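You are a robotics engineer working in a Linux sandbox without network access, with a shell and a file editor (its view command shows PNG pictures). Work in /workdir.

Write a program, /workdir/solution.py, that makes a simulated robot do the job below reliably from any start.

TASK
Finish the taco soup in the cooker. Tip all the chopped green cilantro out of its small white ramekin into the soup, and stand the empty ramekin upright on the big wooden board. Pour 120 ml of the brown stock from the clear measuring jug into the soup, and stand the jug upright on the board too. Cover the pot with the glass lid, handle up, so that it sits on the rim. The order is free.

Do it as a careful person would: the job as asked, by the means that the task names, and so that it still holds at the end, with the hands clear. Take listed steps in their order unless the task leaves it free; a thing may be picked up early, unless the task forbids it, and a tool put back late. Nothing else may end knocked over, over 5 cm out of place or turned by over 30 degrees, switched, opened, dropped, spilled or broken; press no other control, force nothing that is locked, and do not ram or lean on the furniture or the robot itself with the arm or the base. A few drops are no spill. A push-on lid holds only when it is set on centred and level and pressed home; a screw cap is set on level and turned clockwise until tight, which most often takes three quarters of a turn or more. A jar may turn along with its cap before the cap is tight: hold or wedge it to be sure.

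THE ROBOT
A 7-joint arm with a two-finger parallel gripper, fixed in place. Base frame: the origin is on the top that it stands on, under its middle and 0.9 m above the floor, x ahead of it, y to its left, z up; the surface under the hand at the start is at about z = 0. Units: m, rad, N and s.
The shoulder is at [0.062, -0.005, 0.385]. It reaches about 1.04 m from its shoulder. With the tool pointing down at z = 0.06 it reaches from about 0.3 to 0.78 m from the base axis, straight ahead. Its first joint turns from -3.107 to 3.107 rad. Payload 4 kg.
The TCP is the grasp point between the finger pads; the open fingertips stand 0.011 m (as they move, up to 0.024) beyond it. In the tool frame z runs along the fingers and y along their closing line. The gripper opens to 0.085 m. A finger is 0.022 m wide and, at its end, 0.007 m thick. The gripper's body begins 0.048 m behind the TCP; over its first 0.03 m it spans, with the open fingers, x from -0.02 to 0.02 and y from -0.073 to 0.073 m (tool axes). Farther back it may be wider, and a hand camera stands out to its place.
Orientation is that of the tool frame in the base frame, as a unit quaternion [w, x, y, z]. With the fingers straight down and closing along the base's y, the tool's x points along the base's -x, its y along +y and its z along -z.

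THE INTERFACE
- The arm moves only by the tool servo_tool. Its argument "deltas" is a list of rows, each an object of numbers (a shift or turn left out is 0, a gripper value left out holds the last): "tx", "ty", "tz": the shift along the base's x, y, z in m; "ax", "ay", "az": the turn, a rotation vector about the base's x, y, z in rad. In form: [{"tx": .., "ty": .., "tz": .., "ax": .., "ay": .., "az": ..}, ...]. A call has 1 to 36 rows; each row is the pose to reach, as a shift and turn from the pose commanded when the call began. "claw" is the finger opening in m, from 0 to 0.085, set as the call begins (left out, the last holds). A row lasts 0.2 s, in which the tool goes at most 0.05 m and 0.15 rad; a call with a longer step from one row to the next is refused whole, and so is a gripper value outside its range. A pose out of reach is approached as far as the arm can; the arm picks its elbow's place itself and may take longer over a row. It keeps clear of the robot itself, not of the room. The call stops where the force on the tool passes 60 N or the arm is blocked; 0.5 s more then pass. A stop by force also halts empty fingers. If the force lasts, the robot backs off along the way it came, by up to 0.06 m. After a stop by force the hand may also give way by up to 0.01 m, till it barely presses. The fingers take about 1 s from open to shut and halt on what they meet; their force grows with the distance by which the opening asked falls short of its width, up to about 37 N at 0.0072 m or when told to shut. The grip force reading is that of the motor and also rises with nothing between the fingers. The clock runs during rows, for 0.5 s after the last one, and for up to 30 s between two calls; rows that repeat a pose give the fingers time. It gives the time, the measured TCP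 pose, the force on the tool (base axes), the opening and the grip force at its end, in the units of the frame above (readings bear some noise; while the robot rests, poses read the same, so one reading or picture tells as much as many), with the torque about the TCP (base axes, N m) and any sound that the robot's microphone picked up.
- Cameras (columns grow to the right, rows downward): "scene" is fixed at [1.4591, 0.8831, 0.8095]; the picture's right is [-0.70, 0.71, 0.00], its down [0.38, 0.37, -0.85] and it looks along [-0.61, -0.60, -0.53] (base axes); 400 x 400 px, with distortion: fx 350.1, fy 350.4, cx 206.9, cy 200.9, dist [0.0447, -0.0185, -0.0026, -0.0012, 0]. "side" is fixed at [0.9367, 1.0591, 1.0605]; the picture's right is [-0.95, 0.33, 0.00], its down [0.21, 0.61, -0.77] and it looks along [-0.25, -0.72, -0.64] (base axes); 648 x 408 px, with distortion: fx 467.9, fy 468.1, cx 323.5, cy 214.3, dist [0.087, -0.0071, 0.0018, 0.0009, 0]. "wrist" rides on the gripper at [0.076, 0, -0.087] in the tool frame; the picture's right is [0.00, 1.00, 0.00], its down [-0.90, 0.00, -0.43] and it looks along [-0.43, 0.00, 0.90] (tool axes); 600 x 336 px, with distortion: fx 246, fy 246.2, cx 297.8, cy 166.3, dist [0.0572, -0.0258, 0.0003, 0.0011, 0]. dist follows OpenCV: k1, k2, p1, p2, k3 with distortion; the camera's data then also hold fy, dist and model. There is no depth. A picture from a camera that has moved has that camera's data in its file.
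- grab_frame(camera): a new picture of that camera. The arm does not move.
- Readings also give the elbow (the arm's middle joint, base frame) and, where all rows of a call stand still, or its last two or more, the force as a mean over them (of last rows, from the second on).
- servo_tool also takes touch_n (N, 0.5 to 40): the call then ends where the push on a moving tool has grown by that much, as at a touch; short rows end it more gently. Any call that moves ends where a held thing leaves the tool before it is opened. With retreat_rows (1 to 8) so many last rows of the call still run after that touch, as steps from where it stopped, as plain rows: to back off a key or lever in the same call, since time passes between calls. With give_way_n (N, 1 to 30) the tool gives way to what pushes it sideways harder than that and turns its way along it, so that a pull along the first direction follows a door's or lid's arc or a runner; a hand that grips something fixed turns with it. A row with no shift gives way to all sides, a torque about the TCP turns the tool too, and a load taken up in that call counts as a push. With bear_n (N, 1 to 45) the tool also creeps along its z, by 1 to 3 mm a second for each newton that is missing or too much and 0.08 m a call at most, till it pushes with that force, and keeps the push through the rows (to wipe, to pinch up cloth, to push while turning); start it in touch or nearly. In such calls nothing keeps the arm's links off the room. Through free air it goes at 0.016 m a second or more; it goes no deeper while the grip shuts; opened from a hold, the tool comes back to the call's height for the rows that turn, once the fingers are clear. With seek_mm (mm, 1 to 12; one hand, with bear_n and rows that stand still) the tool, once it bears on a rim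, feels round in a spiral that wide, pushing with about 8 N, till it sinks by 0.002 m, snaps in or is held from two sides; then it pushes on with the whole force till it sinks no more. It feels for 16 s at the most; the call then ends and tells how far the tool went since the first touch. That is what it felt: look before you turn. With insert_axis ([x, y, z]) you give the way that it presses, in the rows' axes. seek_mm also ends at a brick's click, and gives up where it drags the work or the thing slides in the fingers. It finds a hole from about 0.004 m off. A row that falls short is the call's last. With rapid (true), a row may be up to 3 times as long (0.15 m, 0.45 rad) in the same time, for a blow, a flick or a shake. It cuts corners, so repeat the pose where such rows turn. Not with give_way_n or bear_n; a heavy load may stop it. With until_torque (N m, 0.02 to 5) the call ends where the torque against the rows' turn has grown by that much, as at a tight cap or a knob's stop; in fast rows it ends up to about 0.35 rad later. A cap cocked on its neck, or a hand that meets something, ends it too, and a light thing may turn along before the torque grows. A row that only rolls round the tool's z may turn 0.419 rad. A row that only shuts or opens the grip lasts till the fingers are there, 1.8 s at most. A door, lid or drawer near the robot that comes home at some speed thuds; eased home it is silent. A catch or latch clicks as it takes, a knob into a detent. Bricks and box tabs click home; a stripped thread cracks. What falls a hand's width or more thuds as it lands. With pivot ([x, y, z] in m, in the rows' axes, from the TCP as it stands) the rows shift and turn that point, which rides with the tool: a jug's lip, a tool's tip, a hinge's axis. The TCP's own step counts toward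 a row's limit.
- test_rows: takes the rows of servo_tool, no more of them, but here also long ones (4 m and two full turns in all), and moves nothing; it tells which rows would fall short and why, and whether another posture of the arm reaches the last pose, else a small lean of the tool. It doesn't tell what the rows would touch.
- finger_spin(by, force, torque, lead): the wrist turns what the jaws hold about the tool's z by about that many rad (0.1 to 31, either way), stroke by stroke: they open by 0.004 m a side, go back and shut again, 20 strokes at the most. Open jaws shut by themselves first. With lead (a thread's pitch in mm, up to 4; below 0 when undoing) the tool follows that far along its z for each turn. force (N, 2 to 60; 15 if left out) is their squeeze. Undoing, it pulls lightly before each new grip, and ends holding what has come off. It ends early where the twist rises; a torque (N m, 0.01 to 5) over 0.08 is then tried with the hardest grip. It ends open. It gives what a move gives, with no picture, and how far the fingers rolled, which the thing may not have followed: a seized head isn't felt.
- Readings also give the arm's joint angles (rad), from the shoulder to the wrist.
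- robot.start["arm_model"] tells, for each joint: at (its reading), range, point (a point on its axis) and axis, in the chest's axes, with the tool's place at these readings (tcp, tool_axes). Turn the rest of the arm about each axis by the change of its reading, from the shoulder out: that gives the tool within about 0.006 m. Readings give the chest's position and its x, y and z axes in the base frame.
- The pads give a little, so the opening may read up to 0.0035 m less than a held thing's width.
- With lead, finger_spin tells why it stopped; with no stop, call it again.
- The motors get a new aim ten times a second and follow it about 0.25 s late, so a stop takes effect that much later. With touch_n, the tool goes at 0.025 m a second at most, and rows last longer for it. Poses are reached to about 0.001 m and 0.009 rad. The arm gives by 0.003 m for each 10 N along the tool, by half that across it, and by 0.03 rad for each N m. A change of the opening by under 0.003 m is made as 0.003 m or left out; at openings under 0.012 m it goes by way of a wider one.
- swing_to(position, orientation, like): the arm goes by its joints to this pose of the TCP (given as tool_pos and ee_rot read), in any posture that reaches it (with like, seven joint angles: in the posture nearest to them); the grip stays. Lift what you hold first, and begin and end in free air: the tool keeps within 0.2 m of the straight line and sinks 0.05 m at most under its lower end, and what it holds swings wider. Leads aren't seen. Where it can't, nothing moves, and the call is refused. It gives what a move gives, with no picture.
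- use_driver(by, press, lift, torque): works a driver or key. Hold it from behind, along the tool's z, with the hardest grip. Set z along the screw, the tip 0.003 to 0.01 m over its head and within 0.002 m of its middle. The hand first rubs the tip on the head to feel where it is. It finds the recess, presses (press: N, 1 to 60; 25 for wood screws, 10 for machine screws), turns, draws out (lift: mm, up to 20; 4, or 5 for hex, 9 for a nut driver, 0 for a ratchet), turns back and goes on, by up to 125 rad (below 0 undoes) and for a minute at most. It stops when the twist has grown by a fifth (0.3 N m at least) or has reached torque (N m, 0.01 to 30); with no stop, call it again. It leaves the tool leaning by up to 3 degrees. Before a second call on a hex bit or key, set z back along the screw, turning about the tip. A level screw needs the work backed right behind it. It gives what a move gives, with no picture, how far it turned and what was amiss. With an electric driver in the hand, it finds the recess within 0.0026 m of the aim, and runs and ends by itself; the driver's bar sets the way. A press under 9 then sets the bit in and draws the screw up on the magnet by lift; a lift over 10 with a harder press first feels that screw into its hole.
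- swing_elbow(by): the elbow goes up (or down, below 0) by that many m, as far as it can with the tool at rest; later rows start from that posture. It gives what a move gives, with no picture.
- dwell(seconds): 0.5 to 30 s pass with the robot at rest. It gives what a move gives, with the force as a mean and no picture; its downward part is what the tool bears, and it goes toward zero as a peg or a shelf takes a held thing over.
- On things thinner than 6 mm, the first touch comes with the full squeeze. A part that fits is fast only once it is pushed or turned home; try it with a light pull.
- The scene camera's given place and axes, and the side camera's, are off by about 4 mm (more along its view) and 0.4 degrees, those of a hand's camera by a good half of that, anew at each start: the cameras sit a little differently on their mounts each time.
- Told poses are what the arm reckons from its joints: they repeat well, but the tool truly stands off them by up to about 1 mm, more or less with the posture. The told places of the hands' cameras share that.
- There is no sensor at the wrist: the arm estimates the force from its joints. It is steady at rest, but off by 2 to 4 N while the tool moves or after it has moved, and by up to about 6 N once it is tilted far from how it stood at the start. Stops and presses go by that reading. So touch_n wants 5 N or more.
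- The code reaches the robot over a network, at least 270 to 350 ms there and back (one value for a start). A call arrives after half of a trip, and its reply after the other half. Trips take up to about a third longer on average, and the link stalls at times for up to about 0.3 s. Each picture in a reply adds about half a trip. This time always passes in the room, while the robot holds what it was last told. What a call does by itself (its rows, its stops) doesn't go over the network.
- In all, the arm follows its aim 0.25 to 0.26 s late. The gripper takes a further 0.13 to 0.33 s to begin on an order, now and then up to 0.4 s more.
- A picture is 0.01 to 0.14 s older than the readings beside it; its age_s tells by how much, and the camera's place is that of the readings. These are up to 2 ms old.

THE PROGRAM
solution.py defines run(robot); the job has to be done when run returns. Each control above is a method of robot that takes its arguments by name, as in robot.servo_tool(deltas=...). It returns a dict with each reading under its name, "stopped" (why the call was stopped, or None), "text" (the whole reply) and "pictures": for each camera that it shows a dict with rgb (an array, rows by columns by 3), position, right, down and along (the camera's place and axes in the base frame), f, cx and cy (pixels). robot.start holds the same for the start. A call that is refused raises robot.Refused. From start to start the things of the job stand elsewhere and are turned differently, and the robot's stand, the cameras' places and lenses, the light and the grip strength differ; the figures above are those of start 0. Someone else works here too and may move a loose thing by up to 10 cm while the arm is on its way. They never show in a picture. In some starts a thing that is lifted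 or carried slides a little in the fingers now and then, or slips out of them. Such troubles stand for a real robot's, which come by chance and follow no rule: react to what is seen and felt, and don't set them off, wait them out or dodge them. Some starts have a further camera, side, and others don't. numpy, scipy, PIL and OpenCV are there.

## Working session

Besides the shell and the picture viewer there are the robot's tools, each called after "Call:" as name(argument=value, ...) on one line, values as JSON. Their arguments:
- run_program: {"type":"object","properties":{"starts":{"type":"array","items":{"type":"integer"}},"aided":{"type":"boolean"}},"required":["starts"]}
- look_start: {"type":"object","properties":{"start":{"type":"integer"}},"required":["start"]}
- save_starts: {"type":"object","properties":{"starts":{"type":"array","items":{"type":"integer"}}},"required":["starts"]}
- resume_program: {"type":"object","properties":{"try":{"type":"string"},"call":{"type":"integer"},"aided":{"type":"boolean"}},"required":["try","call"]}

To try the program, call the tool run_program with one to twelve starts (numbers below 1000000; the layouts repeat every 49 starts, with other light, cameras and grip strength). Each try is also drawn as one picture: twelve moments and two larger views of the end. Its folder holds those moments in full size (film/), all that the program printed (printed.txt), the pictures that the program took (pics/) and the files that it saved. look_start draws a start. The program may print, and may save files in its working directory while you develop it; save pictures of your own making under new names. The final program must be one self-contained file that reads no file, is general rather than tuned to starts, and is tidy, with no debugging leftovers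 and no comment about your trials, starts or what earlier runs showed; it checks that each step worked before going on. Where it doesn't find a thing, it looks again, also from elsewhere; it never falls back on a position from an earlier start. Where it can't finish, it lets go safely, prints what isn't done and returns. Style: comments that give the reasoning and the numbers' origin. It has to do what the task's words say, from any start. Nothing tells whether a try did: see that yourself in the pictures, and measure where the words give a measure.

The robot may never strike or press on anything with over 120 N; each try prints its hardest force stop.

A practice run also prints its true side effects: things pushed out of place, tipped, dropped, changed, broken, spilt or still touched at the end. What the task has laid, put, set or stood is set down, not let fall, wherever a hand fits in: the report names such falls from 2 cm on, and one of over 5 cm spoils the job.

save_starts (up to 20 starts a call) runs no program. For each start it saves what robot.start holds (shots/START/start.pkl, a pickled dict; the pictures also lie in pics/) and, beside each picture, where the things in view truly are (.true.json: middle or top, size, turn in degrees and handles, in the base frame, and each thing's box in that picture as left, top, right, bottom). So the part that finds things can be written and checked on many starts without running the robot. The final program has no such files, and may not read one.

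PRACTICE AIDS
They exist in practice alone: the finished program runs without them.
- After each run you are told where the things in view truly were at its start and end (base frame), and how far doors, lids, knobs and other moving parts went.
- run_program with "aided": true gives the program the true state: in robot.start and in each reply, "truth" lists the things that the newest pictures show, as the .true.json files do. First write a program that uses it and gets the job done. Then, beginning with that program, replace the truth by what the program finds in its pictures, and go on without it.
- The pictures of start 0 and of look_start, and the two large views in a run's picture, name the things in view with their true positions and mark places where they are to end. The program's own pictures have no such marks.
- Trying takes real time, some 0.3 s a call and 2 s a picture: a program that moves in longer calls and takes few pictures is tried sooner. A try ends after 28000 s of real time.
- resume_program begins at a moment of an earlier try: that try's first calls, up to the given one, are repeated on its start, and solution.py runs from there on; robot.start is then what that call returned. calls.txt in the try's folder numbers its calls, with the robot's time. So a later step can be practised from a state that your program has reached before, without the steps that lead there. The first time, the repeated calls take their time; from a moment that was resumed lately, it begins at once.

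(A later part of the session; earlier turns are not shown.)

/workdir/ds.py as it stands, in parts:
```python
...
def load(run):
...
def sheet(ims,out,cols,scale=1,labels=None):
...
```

```bash
cd /workdir && sed -n 125,175p runs/023_start4035/calls.txt | tr '\n' ';'; echo; ls runs/023_start4035/film; cat ds.py | head -30; cat src/a_motion.py
```

```text
125 326.4 s swing_to;126 329.6 s servo_tool;127 330.0 s grab_frame;128 333.3 s servo_tool;129 336.5 s servo_tool;130 339.4 s servo_tool;131 341.4 s servo_tool;132 343.9 s servo_tool;133 346.5 s servo_tool;134 348.5 s servo_tool;135 350.5 s swing_to;136 353.3 s servo_tool;137 355.9 s servo_tool;138 356.2 s grab_frame;139 359.6 s servo_tool;140 361.1 s swing_to;141 363.8 s servo_tool;142 364.1 s grab_frame;143 367.5 s servo_tool;144 370.9 s swing_to;145 374.0 s servo_tool;146 374.3 s grab_frame;147 377.8 s servo_tool;148 380.5 s swing_to;149 383.6 s servo_tool;150 383.9 s grab_frame;151 387.3 s servo_tool;152 395.7 s swing_to;153 398.7 s servo_tool;154 399.0 s grab_frame;155 402.5 s servo_tool;156 407.0 s swing_to;157 408.0 s servo_tool;158 408.3 s grab_frame;159 409.9 s servo_tool;160 415.4 s swing_to;161 416.4 s servo_tool;162 416.8 s grab_frame;163 418.1 s servo_tool;164 421.5 s swing_to;165 422.5 s servo_tool;166 422.8 s grab_frame;167 427.8 s servo_tool;168 431.9 s swing_to;169 435.0 s servo_tool;170 435.4 s grab_frame;171 438.7 s servo_tool;172 441.9 s servo_tool;173 444.7 s servo_tool;174 446.7 s servo_tool;175 452.1 s servo_tool;
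00_0s.png
01_35s.png
02_66s.png
03_94s.png
04_129s.png
05_164s.png
06_224s.png
07_282s.png
08_349s.png
09_432s.png
10_563s.png
11_668s.png
# dataset access: list of (tag, Cam-dict, meta) per run
import pickle,glob,json,cv2,numpy as np
def load(run):
    meta=pickle.load(open(run+'/meta.pkl','rb')); fs=sorted(glob.glob(run+'/pics/*_wrist.json'))
    ps=[]
    for f in fs:
        p=json.load(open(f)); p['file']=f[:-5]+'.png'; ps.append(p)
    ps=ps[-len(meta):]
    for p,m in zip(ps,meta):
        assert np.allclose(p['position'],m['cam'],atol=1e-3),(p['file'],)
        p['rgb']=cv2.imread(p['file'])[:,:,::-1].copy(); m['pic']=p
    return meta
def sheet(ims,out,cols,scale=1,labels=None):
    ims=[cv2.resize(np.ascontiguousarray(i),None,fx=scale,fy=scale,interpolation=cv2.INTER_AREA if scale<1 else cv2.INTER_CUBIC) for i in ims]
    if labels:
        for i,l in zip(ims,labels): cv2.putText(i,str(l),(3,12),0,0.42,(255,0,255),1)
    h=max(i.shape[0] for i in ims); w=max(i.shape[1] for i in ims)
    ims=[np.pad(i,((0,h-i.shape[0]),(0,w-i.shape[1]),(0,0))) for i in ims]
    while len(ims)%cols: ims.append(ims[0]*0)
    cv2.imwrite(out,np.vstack([np.hstack(ims[k:k+cols]) for k in range(0,len(ims),cols)])[:,:,::-1])
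"""Finish the taco soup: tip in the cilantro, pour in 120 ml of stock, and cover the pot.

Everything is found with the wrist camera, first in a survey of the counter and then in close
views. The ramekin and the jug are too wide for the jaws, so they are pinched by the rim; the
lid is taken by its bar. Each errand is planned whole on a model of the arm before anything is
lifted. The stock is dosed by the jug's tilt, from the level seen beforehand, and the level is
read again afterward. Each step is repeated until a fresh picture shows that it is done.

Units are m, rad and N in the base frame, unless a comment says otherwise.
"""
from collections import namedtuple
from contextlib import suppress
from itertools import islice

import cv2
import numpy as np
from scipy import ndimage
from scipy.spatial.distance import cdist
from scipy.spatial.transform import Rotation

UP = np.array([0.0, 0.0, 1.0])
rad = np.radians


class Trouble(Exception):
    """A step did not work out; the text says what was seen or felt."""


class NoWay(Trouble):
    """No plan is within the arm's means; nothing has moved."""


# ------------------------------------------------------------------ geometry
# All of these work on one value or on whole arrays of them.

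def norm(v):
    return np.linalg.norm(v, axis=-1)


def unit(v):
    return v / np.maximum(norm(v), 1e-9)[..., None]


def vec(*parts):
    return np.stack(np.broadcast_arrays(*parts), -1).astype(float)


def heading(angle):
    return vec(np.cos(angle), np.sin(angle), 0.0)


def bearing(v):
    return np.arctan2(v[..., 1], v[..., 0])


def wrap(angle, period=2 * np.pi):
    return (angle + period / 2) % period - period / 2


def turn(v):
    """Rotation matrices of rotation vectors."""
    v = np.array(v, float)
    return Rotation.from_rotvec(v.reshape(-1, 3)).as_matrix().reshape(v.shape + (3,))


def turn_of(R):
    """Rotation vectors of rotation matrices."""
    m = R - flip(R)
    axis = vec(m[..., 2, 1], m[..., 0, 2], m[..., 1, 0])
    angle = np.arctan2(norm(axis), np.trace(R, axis1=-2, axis2=-1) - 1)
    return unit(axis) * angle[..., None]


def spin(angle):
    return turn(vec(0.0, 0.0, angle))


def flip(R):
    return np.swapaxes(R, -1, -2)


def apply(R, v):
    return (R @ np.asarray(v, float)[..., None])[..., 0]


def tool_axes(along, closing):
    return np.stack([np.cross(closing, along), closing, along], -1)


def grid(*axes):
    """Every combination of the given values, one flat array for each axis."""
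    return [a.ravel() for a in np.meshgrid(*axes, indexing="ij")]


# ------------------------------------------------------- the arm and the room

SHOULDER = np.array([0.062, -0.005, 0.385])
TCP_TO_WRIST = 0.31      # from the arm model
REACH = 0.735            # of the wrist from the shoulder, with the arm stretched
# The arm's weight in N (its maker's link masses), lumped at the joints and the TCP, and the
# most that the shoulder holds by that reckoning: stretched out, it cannot lift the lid.
WEIGHTS = 9.81 * np.array([0, 0, 1.05, 1.25, 0.6, 1.0, 1.4, 0.4])
SHOULDER_TORQUE = 35.8
CLEAR_Z = 0.25           # 5 cm over the cooker, more than a thing can slide in the fingers

# The hand as balls (x, y, z, radius in the tool frame), with the jaws about 3 cm
# open: finger tips, knuckles, body, wrist, camera, sensor bar and cable box.
HAND = np.array([
    [0, 0.018, 0.008, 0.014], [0, -0.018, 0.008, 0.014],
    [0, 0.026, -0.03, 0.022], [0, -0.026, -0.03, 0.022],
    [0, 0.040, -0.062, 0.025], [0, -0.040, -0.062, 0.025],
    [0, 0, -0.10, 0.045], [0, 0, -0.15, 0.045], [0, 0, -0.20, 0.045],
    [0, 0, -0.25, 0.045], [0, 0, -0.31, 0.055], [0.078, 0, -0.099, 0.03],
    [0.055, 0.025, -0.153, 0.027], [0.055, -0.025, -0.153, 0.027],
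    [-0.04, 0, -0.103, 0.027]])


class Block:
    """An upright block with rounded vertical edges; a cylinder is one too."""

    def __init__(self, xy, yaw, half, corner, z_range):
        self.xy, self.yaw, self.corner = np.array(xy[:2]), yaw, corner
        self.half, self.z_range = np.array(half), z_range

    def flat_gap(self, P):
        dx, dy = P[..., 0] - self.xy[0], P[..., 1] - self.xy[1]
        c, s = np.cos(self.yaw), np.sin(self.yaw)
        a = abs(c * dx + s * dy) - self.half[0] + self.corner
        b = abs(c * dy - s * dx) - self.half[1] + self.corner
        return corner_gap(a, b) - self.corner

    def gap(self, P):
        low, high = self.z_range
        return corner_gap(self.flat_gap(P), np.maximum(low - P[..., 2], P[..., 2] - high))


def corner_gap(a, b):
    return np.hypot(np.maximum(a, 0), np.maximum(b, 0)) + np.minimum(np.maximum(a, b), 0)


def post(xy, radius, top):
    return Block(xy, 0.0, (radius, radius), radius, (-1.0, top))


# The robot's own fixed parts, measured in the fixed cameras' pictures.
PLATE = Block((0.012, 0.037), 0.0, (0.112, 0.178), 0.0, (0.06, 0.105))
POLE = post((-0.055, 0.172), 0.035, 0.95)
POLE_HEAD = Block(POLE.xy, 0.0, (0.1, 0.1), 0.1, (0.76, 1.2))   # with a swing's margin
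COLUMN = post(SHOULDER, 0.06, 0.44)
COUNTER = Block((0, 0), 0.0, (9, 9), 0.0, (-1.0, 0.0))


class Arm:
    """Kinematics for many postures at once, to foresee what the servo will do."""

    def __init__(self, start):
        model, chest = start["arm_model"], np.array(start["chest position"])
        self.at = np.array(model["at"])
        self.low, self.high = np.array(model["range"]).T
        points = np.vstack([model["point"], model["tcp"]]) + chest
        self.root, self.links = points[0], np.diff(points, axis=0)
        self.axes = unit(np.array(model["axis"]))
        self.tool = np.array(model["tool_axes"]).T
        self.cross = np.cross(np.eye(3), self.axes[:, None, :])

    def forward(self, Q):
        """The seven joints' points and the TCP, the joints' axes, the tool's axes."""
        a = (Q - self.at)[:, :, None, None]
        turns = np.eye(3) + np.sin(a) * self.cross + (1 - np.cos(a)) * (self.cross @ self.cross)
        points, axes, R = np.empty((len(Q), 8, 3)), np.empty((len(Q), 7, 3)), np.eye(3)
        points[:, 0] = self.root
        for j in range(7):
            R = R @ turns[:, j]
            axes[:, j] = R @ self.axes[j]
            points[:, j + 1] = points[:, j] + R @ self.links[j]
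        return points, axes, R @ self.tool

    def step(self, Q, p, R, damping):
        """The smallest joint change toward a pose, which is how the servo moves too."""
        points, axes, now = self.forward(Q)
        J = np.concatenate([np.cross(axes, points[:, 7:] - points[:, :7]), axes], 2)
        miss = np.concatenate([p - points[:, 7], turn_of(R @ flip(now))], 1)
        dq = apply(J, np.linalg.solve(flip(J) @ J + damping * np.eye(6), miss[..., None])[..., 0])
        return Q + dq / np.maximum(1, abs(dq).max(1, keepdims=True) / 0.5)

    def postures(self, p, R):
        """Six postures a pose (elbow left, up, right; wrist either way): pose index, angles."""
        index, side = grid(np.arange(len(p)), [-0.7, 0.0, 0.7])
        p, R = p[index], R[index]
        azimuth = bearing(p - TCP_TO_WRIST * R[:, :, 2] - SHOULDER)
        Q = vec(azimuth + 0.8 * side, 0.6, side, 1.5, 0.0, 1.0, 0.0)
        for damping in [1e-2] * 6 + [1e-4] * 10:
            Q = self.step(Q, p, R, damping)
        other = Q * [1, 1, 1, 1, 1, -1, 1] + [0, 0, 0, 0, np.pi, 0, np.pi]
        return np.tile(index, 2), wrap(np.vstack([Q, other]))

    def track(self, Q, P, R, blocks, load, weight):
        """Follow paths P, R (path, step, ...) from postures Q with a load (balls in the tool
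        frame, for each path) of some weight. Gives the last postures and each path's ease:
        1 with room to spare everywhere, 0 or less where it cannot be gone."""
        Q, ease = Q.copy(), np.ones(len(Q))
        for k in range(P.shape[1]):
            i = np.flatnonzero(ease > 0)
            if not len(i):
                break
            q = self.step(self.step(Q[i], P[i, k], R[i, k], 1e-4), P[i, k], R[i, k], 1e-5)
            points, axes, now = self.forward(q)
            miss = norm(points[:, 7] - P[i, k]) + 0.2 * norm(turn_of(R[i, k] @ flip(now)))
            spare = np.minimum(q - self.low, self.high - q).min(1)
            gap = self.gap(points, now, blocks, load[i])
            levers = apply(points - points[:, 1:2], np.cross(axes[:, 1], UP))
            torque = abs(levers @ WEIGHTS + (levers[:, 7] + 0.03) * weight[i])
            # A joint that has to race is near a singular posture, where forecasts fail.
            race = abs(q - Q[i]).max(1)
            ease[i] = np.min([ease[i], (spare - 0.08) / 0.35, gap / 0.035, (0.6 - race) / 0.35,
                              (SHOULDER_TORQUE - torque) / 1.5, 2 - miss / 0.002], 0)
            Q[i] = q
        return Q, ease

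    @staticmethod
    def gap(points, R, blocks, load):
        """The least distance of the arm, the hand and its load from the blocks and itself."""
        centres, radii = hand_balls(points[:, 7], R, load)
        shoulder, elbow, wrist = points[:, 1:2], points[:, 3:4], points[:, 5:6]
        share = np.array([0.4, 0.7, 1.0])[:, None]
        upper, fore = shoulder + share * (elbow - shoulder), wrist + share * (elbow - wrist)
        links = np.concatenate([upper, fore], 1)
        gaps = [b.gap(links).min(1) - 0.055 for b in blocks + [POLE, POLE_HEAD, COUNTER]]
        gaps += [(norm(centres - upper[:, j:j + 1]) - radii).min(1) - 0.06 for j in range(3)]
        return np.min(gaps + [hand_gap(centres, radii, blocks)], 0)


def hand_balls(p, R, load):
    balls = np.concatenate([np.broadcast_to(HAND, (len(R),) + HAND.shape), load], 1)
    return p[:, None] + balls[..., :3] @ flip(R), balls[..., 3]


def hand_gap(centres, radii, blocks):
    gaps = [(b.gap(centres) - radii).min(1) for b in blocks + [PLATE, POLE, COLUMN]]
    # The finger tips work close over the counter by design; the rest must not.
    return np.min(gaps + [(centres[:, 2:len(HAND), 2] - HAND[2:, 3]).min(1)], 0)


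# ------------------------------------------------------------ paths and plans
# A "state" is x, y, z, yaw, tilt of a carried thing: its reference point (the lip that
# pours, or the lid's middle), the heading of its x axis and how far it tips that way.

def lerp(a, b, count):
    share = np.linspace(0, 1, count + 1)[1:, None]
    return a[..., None, :] + share * (b - a)[..., None, :]


def polar(states):
    d = states[..., :2] - SHOULDER[:2]
    return np.concatenate([vec(norm(d), bearing(d)), states[..., 2:]], -1)


def between(a, b, fine=1.0):
    """States from a to b, some 4 cm or 8 degrees apart, on an arc around the shoulder."""
    span = np.maximum(norm((b - a)[..., :3]) / 0.04, abs(b - a)[..., 3:].max(-1) / 0.14)
    s = lerp(polar(a), polar(b), int(np.ceil(max(np.max(span) * fine, 1))))
    xy = SHOULDER[:2] + s[..., :1] * heading(s[..., 1])[..., :2]
    return np.concatenate([xy, s[..., 2:]], -1)


def attitude(states):
    return spin(states[..., 3]) @ turn(vec(0.0, states[..., 4], 0.0))


def tool_pose(states, grip_p, grip_R):
    """The TCP's pose for a thing's state, with the grip given in the thing's frame."""
    R = attitude(states)
    return states[..., :3] + apply(R, grip_p), R @ grip_R


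def within_reach(states, grip_p, grip_R):
    """The states, drawn in toward the shoulder where the wrist would be over 0.70 m from
    it (the stretched arm makes 0.735 m)."""
    p, R = tool_pose(states, grip_p, grip_R)
    wrist = p - TCP_TO_WRIST * R[..., 2] - SHOULDER
    excess = norm(wrist[..., :2]) - np.sqrt(np.maximum(0.70 ** 2 - wrist[..., 2] ** 2, 0))
    states = states.copy()
    states[..., :2] -= np.maximum(excess, 0)[..., None] * unit(wrist[..., :2])
    return states


def at_height(states, z):
    states = np.array(states, float)
    states[..., 2] = z
    return states


def raised(states, by):
    return at_height(states, states[..., 2] + by)


class Plans:
    """Rival plans, one row each in a set of named arrays. Every plan has a grip (grip_p,
    grip_R), a load and its weight, a state, a posture Q, its ease so far and a cost."""

    def __init__(self, arm, **columns):
        self.arm, self.columns = arm, columns

    def __getattr__(self, name):
        return self.columns[name]

    def __len__(self):
        return len(self.cost)

    def take(self, index):
        return Plans(self.arm, **{k: v[index] for k, v in self.columns.items()})

    def branch(self, count):
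        """Each plan count times over, and the number of each copy."""
        index, option = grid(np.arange(len(self)), np.arange(count))
        return self.take(index), option

    def note(self, **columns):
        return Plans(self.arm, **{**self.columns, **columns})

    def go(self, goal, blocks, loaded=True):
        """Move on to the goal states and keep the plans that get there."""
        if not len(self):
            raise NoWay("no room for the hand within the arm's reach")
        path = between(self.state, goal)
        P, R = tool_pose(path, self.grip_p[:, None], self.grip_R[:, None])
        load = self.load if loaded else self.load[:, :0]
        Q, ease = self.arm.track(self.Q, P, R, blocks, load, self.weight)
        plans = self.note(Q=Q, state=goal, ease=np.minimum(self.ease, ease),
                          cost=self.cost + 0.02 * norm(Q - self.Q))
        if not (ease > 0).any():
            raise NoWay("no clear way within the arm's reach")
        return plans.take(ease > 0)

    def fitting(self, column, blocks):
        """The plans that leave the hand room and the wrist in reach at these states: a quick
        sieve before the ways there are followed."""
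        p, R = tool_pose(self.columns[column], self.grip_p, self.grip_R)
        spare = REACH - norm(p - TCP_TO_WRIST * R[..., 2] - SHOULDER)
        ease = np.minimum(hand_gap(*hand_balls(p, R, self.load), blocks), spare) / 0.035
        return self.note(ease=np.minimum(self.ease, ease)).take(ease > 0)

    def go_to(self, column, blocks, **options):
        return self.go(self.columns[column], blocks, **options)

    def best(self, count, each=None):
        """The count best plans; if a column is named, only one for each value in it."""
        order = np.argsort(self.cost + 3 * (1 - self.ease) ** 2)
        if each:
            order = order[np.sort(np.unique(self.columns[each][order], True)[1])]
        return self.take(order[:count])


# ------------------------------------------------------------------ the robot

class Hand:
    """The robot's calls, with absolute poses and a check that each move arrived."""

    def __init__(self, robot):
        self.robot, self.arm = robot, Arm(robot.start)
        self.read(robot.start)
        self.p, self.R = self.seen_p, self.seen_R
        self.trail = []      # the poses passed, for finding the way back with a load

    def read(self, reply):
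        w, x, y, z = reply["ee_rot"]
        self.seen_p = np.array(reply["tool_pos"])
        self.seen_R = Rotation.from_quat([x, y, z, w]).as_matrix()
        self.q, self.width = np.array(reply["joint angles"]), reply["width"]
        self.reply = reply

    def rows(self, P, R):
        deltas = np.concatenate([P - self.p, turn_of(R @ self.R.T)], 1)
        return [dict(zip(("tx", "ty", "tz", "ax", "ay", "az"), map(float, d))) for d in deltas]

    def follow(self, P, R, speed=0.04, spin_speed=0.12, **options):
        """Go through the poses at up to speed (m) and spin_speed (rad) a row, easing in and
        out of each call so that nothing sloshes. True unless a touch_n ended it early."""
        P, R = np.vstack([[self.p], P]), np.vstack([[self.R], R])
        turns = turn_of(R[1:] @ flip(R[:-1]))
        legs = np.maximum(norm(np.diff(P, axis=0)) / speed, norm(turns) / spin_speed)
        clock = np.r_[0, np.cumsum(legs + 1e-6)]
        # Rows are turns from the call's first pose, so a call stays well under half a turn.
        calls = int(max(np.ceil(clock[-1] / 30), np.ceil(norm(turns).sum() / 2.6), 1))
        length = clock[-1] / calls
        count = int(np.ceil(length)) + (3 if length > 0.4 else 0)
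        pace = np.minimum(np.minimum(np.arange(1, count + 1), np.arange(count, 0, -1)), 4)
        while pace.max() / pace.sum() * length > 1.001:
            pace = np.insert(pace, len(pace) // 2, 4)
        for call in range(calls):
            t = (call + np.cumsum(pace) / pace.sum()) * length
            i = np.clip(np.searchsorted(clock, t) - 1, 0, len(legs) - 1)
            share = ((t - clock[i]) / (clock[i + 1] - clock[i]))[:, None]
            p, r = P[i] + share * (P[i + 1] - P[i]), turn(share * turns[i]) @ R[i]
            self.read(self.robot.servo_tool(deltas=self.rows(p, r), **options))
            there = self.arrived(p[-1], r[-1])
            last = np.argmin(norm(p - self.p) + 0.1 * norm(turn_of(r @ self.R.T)))
            self.trail += list(zip(p, r))[:last]
            if not there:
                if "touch_n" in options and self.reply["stopped"]:
                    return False
                raise Trouble(f"the arm fell short ({self.reply['stopped'] or 'out of reach'})")
        return True

    def arrived(self, p, R):
        """A call that falls short leaves the robot aiming at where it got to."""
        there = (not self.reply["stopped"] and norm(self.seen_p - p) < 0.012
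                 and norm(turn_of(R @ self.seen_R.T)) < 0.06)
        self.p, self.R = (p, R) if there else (self.seen_p, self.seen_R)
        return there

    def move(self, p, R=None, **options):
        return self.follow([p], [self.R if R is None else R], **options)

    def back_off(self, shift):
        """A short, slow move out of whatever went wrong, taken as it comes."""
        P = self.p + lerp(np.zeros(3), shift, 6)
        self.read(self.robot.servo_tool(deltas=self.rows(P, np.tile(self.R, (6, 1, 1)))))
        self.p, self.R = self.seen_p, self.seen_R

    def swing(self, p, R, q, blocks):
        """Go by the joints, if the way is clear of the room, which the robot does not check.
        An arm that is already inside some margin may leave it."""
        points, _, axes = self.arm.forward(np.linspace(self.q, q, 32))
        gaps = self.arm.gap(points, axes, blocks, np.zeros((32, 0, 4)))
        if gaps.min() < min(0, gaps[0] - 0.005):
            return False
        x, y, z, w = Rotation.from_matrix(R).as_quat()
        try:
            self.read(self.robot.swing_to(position=p.tolist(), orientation=[w, x, y, z],
                                          like=q.tolist()))
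        except self.robot.Refused:
            return False
        if not self.arrived(p, R):
            raise Trouble(f"a swing fell short ({self.reply['stopped']})")
        return True

    def jaws(self, opening):
        """Set the jaws; six rows cover their delay and their travel."""
        self.read(self.robot.servo_tool(deltas=[{"tz": 0.0}] * 6, claw=opening))

    def look(self, camera="wrist"):
        return self.robot.grab_frame(camera=camera)["pictures"][camera]

    def wait(self, seconds):
        self.read(self.robot.dwell(seconds=seconds))
```

```bash
cd /workdir && cat src/c_job.py
```

```text
# -------------------------------------------------------------------- grips

OPEN = 0.085
TIP = 0.024              # how far the shut fingers stand out beyond the TCP
FINGER = 0.011           # half a finger's width
SWING_Z = 0.45           # swings sink by 5 cm and turn the hand: start and end them high
STANDOFF = 0.06          # the last look is taken this far above the grip
FEEL = 0.045             # the last of the way down goes by touch, as a load may have slid
# For each thing: its weight in N as the arm feels it, the opening to come in with, and the
# widths that the jaws read while they hold it.
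WEIGHT = {"ramekin": 2.0, "jug": 5.0, "lid": 8.2}
OPENING = {"ramekin": 0.03, "jug": 0.026, "lid": 0.028}
WIDTHS = {"ramekin": (0.003, 0.019), "jug": (0.002, 0.014), "lid": (0.008, 0.022)}


class Vessel:
    """A round, open thing that is too wide for the jaws and is pinched by its wall."""

    def __init__(self, height, wall, foot, taper, depth, past, handle=np.zeros((0, 3))):
        self.height, self.wall, self.foot = height, wall, foot
        self.taper, self.depth, self.past = taper, depth, past
        self.points = np.vstack([circle(wall, -0.008, 12), circle(foot - 0.006, 0.008 - height, 10),
                                 handle - height * UP])

    def outline(self, yaw):
        """Its outermost points in the frame of the lip, for each yaw that it has there."""
        return self.points @ flip(spin(yaw)) - [self.wall, 0, 0]

    def grips(self, around, lean):
        """Pinches at an angle around the rim from the lip, the tool leaning along the wall with
        its camera on top. The pads lie flat on the tapering wall and go in as deep as the rim
        clears the knuckles; their part below the rim is centred on the wall's curve."""
        out = heading(around)
        rise = UP * np.cos(self.taper) + out * np.sin(self.taper)
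        ahead = np.cross(UP, out) * np.where(lean < 0, -1, 1)[:, None]
        c, s = np.cos(lean)[:, None], abs(np.sin(lean))[:, None]
        sunk = np.minimum(0.017 * c - 0.015 * s, self.depth - TIP * c - FINGER * s)
        front, back = TIP * s + FINGER * c, (sunk * s + FINGER) / c
        radius = self.wall - (front + back) ** 2 / (16 * self.wall)
        p = out * radius - [self.wall, 0, 0] - rise * sunk - ahead * (front - back) / 2
        return p, tool_axes(ahead * s - rise * c, np.cross(ahead, rise))

    def standing(self, foot, yaw):
        lip = foot + self.wall * heading(yaw) + self.height * UP
        return vec(*np.moveaxis(lip, -1, 0), yaw, 0.0)

    def foot_of(self, state):
        return state[:3] - self.wall * heading(state[3]) - self.height * UP

    def tipping(self, over, tilt):
        """The states on the way to a tilt. The lip comes down as the foot comes up, to keep
        the fall short; once upturned it rises again, as the hand then hangs under it."""
        states = []
        for t in np.linspace(0, tilt, 7)[1:]:
            drop = self.height * np.cos(t) + (self.wall - self.foot) * np.sin(t)
            z = CLEAR_Z + max(drop, 0, 0.17 * (t - rad(100)))
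            states.append(at_height(over, z) + [0, 0, 0, 0, t])
        return states


# The jug's lip goes past the middle of the soup, so that a dribble down its wall lands in the
# pot too. The upturned ramekin's mouth is ahead of its lip.
VESSELS = {"jug": Vessel(height=0.145, wall=0.0585, foot=0.047, taper=rad(4.5), depth=0.042,
                         past=0.03, handle=JUG_HANDLE.points[[4, 10, 16, 23]] * [1.05, 1, 1]),
           "ramekin": Vessel(height=0.046, wall=0.042, foot=0.04, taper=rad(2.5), depth=0.028,
                             past=-0.015)}
LID_RIM = oval(0.152, 0.12, 3.0, 0.008, 20)
LID_CARRY_Z = CLEAR_Z + 0.02      # an end of the lid dips when it turns in the fingers


def lid_grips(toward, lean):
    """Grips across the middle of the bar, the tool leaning any way with its camera on top,
    as deep as leaves 3 mm between the lower finger and the glass, 36 mm under the bar."""
    along = heading(toward) * np.sin(lean)[:, None] - UP * np.cos(lean)[:, None]
    R = tool_axes(along, unit(np.cross(along, [1.0, 0, 0])))
    R = R * np.where((R[:, :, 0] * heading(toward)).sum(1) < 0, -1, 1)[:, None, None] ** [1, 1, 0]
    sunk = (0.033 - abs(R[:, 2, :2]) @ [FINGER, 0.021]) / np.cos(lean) - TIP
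    return LID_BAR_Z * UP + along * sunk[:, None], R


def camera_grips(elevation, distance):
    """Tool poses, in a frame at the point looked at, that aim the camera at it along +x.
    Past 90 degrees of elevation the camera looks back, from under the hand."""
    c, s = np.cos(elevation), np.sin(elevation)
    along = vec(c, 0.0, -s)
    R = np.stack([vec(0 * c, -1.0, 0.0), vec(-s, 0.0, -c), along], -1) @ CAMERA_R.T
    return -along * np.asarray(distance)[..., None] - apply(R, CAMERA_P), R


def either_way(*angles):
    return np.r_[angles, -np.array(angles)]


# ------------------------------------------------------------------ planning

class Planner:
    """Plans whole errands before anything is lifted, so that a load never waits for a plan."""

    def __init__(self, hand):
        self.hand, self.things = hand, {}

    def blocks(self, *but):
        """What stands about, as blocks, except for the named things."""
        found = []
        for name, (p, yaw) in self.things.items():
            if name in but:
                continue
            if name == "pot":      # body, side handles, control panel with its dial
                found += [Block(p, yaw, (0.195, 0.165), 0.11, (-1, 0.2)),
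                          Block(p, yaw, (0.228, 0.06), 0.02, (0.12, 0.2)),
                          Block(p, yaw, (0.09, 0.195), 0.02, (-1, 0.14))]
            elif name == "jug":    # body and handle
                found += [post(p, 0.068, p[2] + 0.145),
                          post(p - 0.085 * heading(yaw), 0.02, p[2] + 0.145)]
            elif name == "ramekin":
                found.append(post(p, 0.045, p[2] + 0.046))
            elif name == "lid":    # glass and handle
                found += [Block(p, yaw, LID[:2], 0.09, (-1, p[2] + 0.03)),
                          Block(p, yaw, (0.058, 0.012), 0.01, (-1, p[2] + 0.081))]
        return found

    def start_plans(self, goal, grip, cost, outline=np.zeros((0, 3)), **columns):
        """Plans that begin with a swing to high above their goal, in each posture there. With
        the wrist bent backward, the ways to other postures are long; that costs extra."""
        grip_p, grip_R = grip
        tcp_z = tool_pose(goal, *grip)[0][:, 2]
        high = within_reach(raised(goal, np.maximum(SWING_Z - tcp_z, 0)), *grip)
        load = vec(*np.moveaxis((outline - grip_p[:, None]) @ grip_R, -1, 0), 0.008)
        index, Q = self.hand.arm.postures(*tool_pose(high, *grip))
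        plans = Plans(self.hand.arm, grip_p=grip_p, grip_R=grip_R, load=load, state=high,
                      high=high, cost=cost, ease=np.ones(len(goal)), weight=np.zeros(len(goal)),
                      **columns).take(index)
        plans = plans.note(Q=Q, first=Q, origin=np.arange(len(Q)),
                           family=np.round(Q[:, :3] / 0.25) @ [1, 30, 900],
                           cost=plans.cost + 0.03 * norm(Q - self.hand.q) + 0.3 * (Q[:, 5] < 0))
        return plans.go_to("high", self.blocks(), loaded=False)

    def vessel_picks(self, name, lips, arounds, leans):
        """Grips for a lip at each of some angles from the spout; all angles in degrees."""
        vessel, thing = VESSELS[name], self.things[name]
        lip, around, lean = grid(rad(lips), rad(arounds), rad(either_way(*leans)))
        low = vessel.standing(thing.foot, thing.yaw + lip)
        # From 45 to 60 degrees of lean the bite shrinks from 26 to 17 mm, and a load may slide.
        cost = 0.5 * lean ** 2 + 6 * np.maximum(abs(lean) - rad(45), 0)
        return self.picks(low, raised(low, STANDOFF), vessel.grips(around, lean), cost,
                          vessel.outline(-lip))

    def lid_picks(self, leans):
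        lid = self.things["lid"]
        toward, lean = grid(rad(np.arange(7.5, 360, 15)), rad(leans))
        grip = lid_grips(toward, lean)
        low = np.tile(np.r_[lid.foot, lid.yaw, 0], (len(lean), 1))
        back = apply(spin(lid.yaw), grip[1][:, :, 2]) * STANDOFF / np.cos(lean)[:, None]
        return self.picks(low, low - vec(*back.T, 0, 0), grip, lean ** 2, LID_RIM)

    def picks(self, low, near, grip, cost, outline):
        """Plans for grips at the states low, by way of the standoffs near."""
        top = within_reach(raised(near, 0.12), *grip)
        return self.start_plans(top, grip, cost, outline, low=low, near=near, top=top,
                                kind=np.arange(len(low)))

    def plan_reach(self, plans, name):
        for column in ("top", "near", "low"):
            plans = plans.go_to(column, self.blocks(name), loaded=False)
        return plans

    def plan_lift(self, plans, name, carry_z):
        """Straight up to the carrying height. A thing that reaches in under the robot's plate
        is first slid out from there."""
        blocks = self.blocks(name)
        plans, option = plans.branch(6)
        way = unit(plans.state[:, :2] - SHOULDER[:2]) * 0.03 * option[:, None]
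        out = plans.state + vec(*way.T, 0.004, 0.0, 0.0)
        up = within_reach(at_height(out, carry_z), plans.grip_p, plans.grip_R)
        passing = raised(out, np.minimum(PLATE.z_range[0], carry_z - out[:, 2]))
        plans = plans.note(out=out, passing=passing, up=up, cost=plans.cost + 4 * norm(way),
                           weight=np.full(len(out), WEIGHT[name]))
        plans = plans.fitting("passing", []).best(len(plans), each="origin")
        for column in ("out", "passing", "up"):
            plans = plans.go_to(column, blocks, loaded=False)
        return plans

    def plan_tip(self, plans, name, tilt):
        """Carry the lip over the soup, heading any way, and tip. The hand stays over whatever
        stands around the cooker, of which a pepper mill is the tallest at 0.18 m."""
        vessel, pot = VESSELS[name], self.things["pot"].foot
        blocks = self.blocks(name) + [post(pot, 0.42, 0.18)]
        plans, option = plans.best(900).branch(15)
        twist = rad(30) * (option - 7)
        yaw = plans.state[:, 3] + twist
        over = vec(*(pot + vessel.past * heading(yaw)).T[:2], CLEAR_Z + vessel.height, yaw, 0.0)
        plans = plans.note(over=over, cost=plans.cost + 0.08 * abs(twist)).go(over, blocks)
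        plans = plans.note(upright=plans.Q)
        for k in range(6):
            plans = plans.go(vessel.tipping(plans.over, tilt)[k], blocks)
        return plans.note(Q=plans.upright, state=plans.over)

    def plan_stand(self, plans, name, spots, costs):
        """Carry it to one of the spots on the board, turned any way, and lower it."""
        vessel, blocks = VESSELS[name], self.blocks(name)
        plans = plans.best(36, each="kind" if len(set(plans.kind)) > 18 else None)
        plans, option = plans.branch(len(spots) * 13)
        spot, twist = option // 13, rad(30) * (option % 13 - 6)
        down = vessel.standing(spots[spot], plans.state[:, 3] + twist)
        above = within_reach(at_height(down, CLEAR_Z + vessel.height), plans.grip_p, plans.grip_R)
        plans = plans.note(down=down, above=above,
                           cost=plans.cost + costs[spot] + 0.08 * abs(twist))
        plans = plans.fitting("down", blocks).best(1200).go_to("above", blocks)
        return plans.go(raised(plans.down, FEEL), blocks).go_to("down", blocks)

    def plan_cover(self, plans, carry_z):
        """Carry the lid over the pot, either end first, and lower it to the seat."""
        pot, blocks = self.things["pot"], self.blocks("lid")
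        plans, option = plans.best(400).branch(3)
        twist = wrap(pot.yaw - plans.state[:, 3], np.pi) + np.pi * (option - 1)
        down = vec(pot.foot[0], pot.foot[1], SEAT_Z, plans.state[:, 3] + twist, 0.0)
        plans = plans.note(down=down, above=at_height(down, carry_z),
                           cost=plans.cost + 0.15 * abs(twist))
        plans = plans.go_to("above", blocks, loaded=carry_z > CLEAR_Z)
        return plans.go_to("down", blocks, loaded=False)

    @staticmethod
    def plan_draw(plans, ways, costs, blocks):
        """Draw a thing over the counter by one of the ways, without lifting it."""
        plans, option = plans.branch(len(ways))
        down = plans.state + vec(*ways[option].T, 0, 0)
        return plans.note(down=down, cost=plans.cost + costs[option]).go_to("down", blocks)
```

```bash
cd /workdir && python3 - <<'E'
import json,cv2,numpy as np
from ds import sheet
run='runs/023_start4035/pics/'
ims=[];labs=[]
for n in ['123','160','172','176','181','185','214','231']:
    p=json.load(open(run+n+'_wrist.json')); print(n,np.round(p['position'],3),np.round(p['along'],2),np.round(p['down'],2))
    ims.append(cv2.imread(run+n+'_wrist.png')[:,:,::-1]); labs.append(n)
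sheet(ims,'v/s4035.png',2,1,labs)
E
cat runs/023_start4035/printed.txt
```

```text
123 [0.213 0.52  0.35 ] [-0.02  0.08 -1.  ] [ 0.26 -0.96 -0.09]
160 [0.61  0.067 0.303] [-0.09 -0.05 -1.  ] [-0.17 -0.98  0.06]
172 [0.539 0.032 0.36 ] [ 0.    0.04 -1.  ] [ 0.   -1.   -0.04]
176 [0.577 0.01  0.36 ] [ 0.01  0.03 -1.  ] [-0.26 -0.97 -0.03]
181 [0.39  0.206 0.191] [ 0.63 -0.62 -0.47] [ 0.33 -0.33  0.88]
185 [0.445 0.248 0.191] [ 0.44 -0.76 -0.47] [ 0.24 -0.41  0.88]
214 [0.692 0.454 0.494] [-0.09  0.02 -1.  ] [-0.73 -0.69  0.06]
231 [0.067 0.521 0.391] [-0.02  0.03 -1.  ] [ 0.5  -0.87 -0.03]
add_stock: the arm fell short (stopped in row 9: the held thing left the tool; the commanded pose is now the measured one)
Poured about 132 ml of stock, by the level in the jug
```

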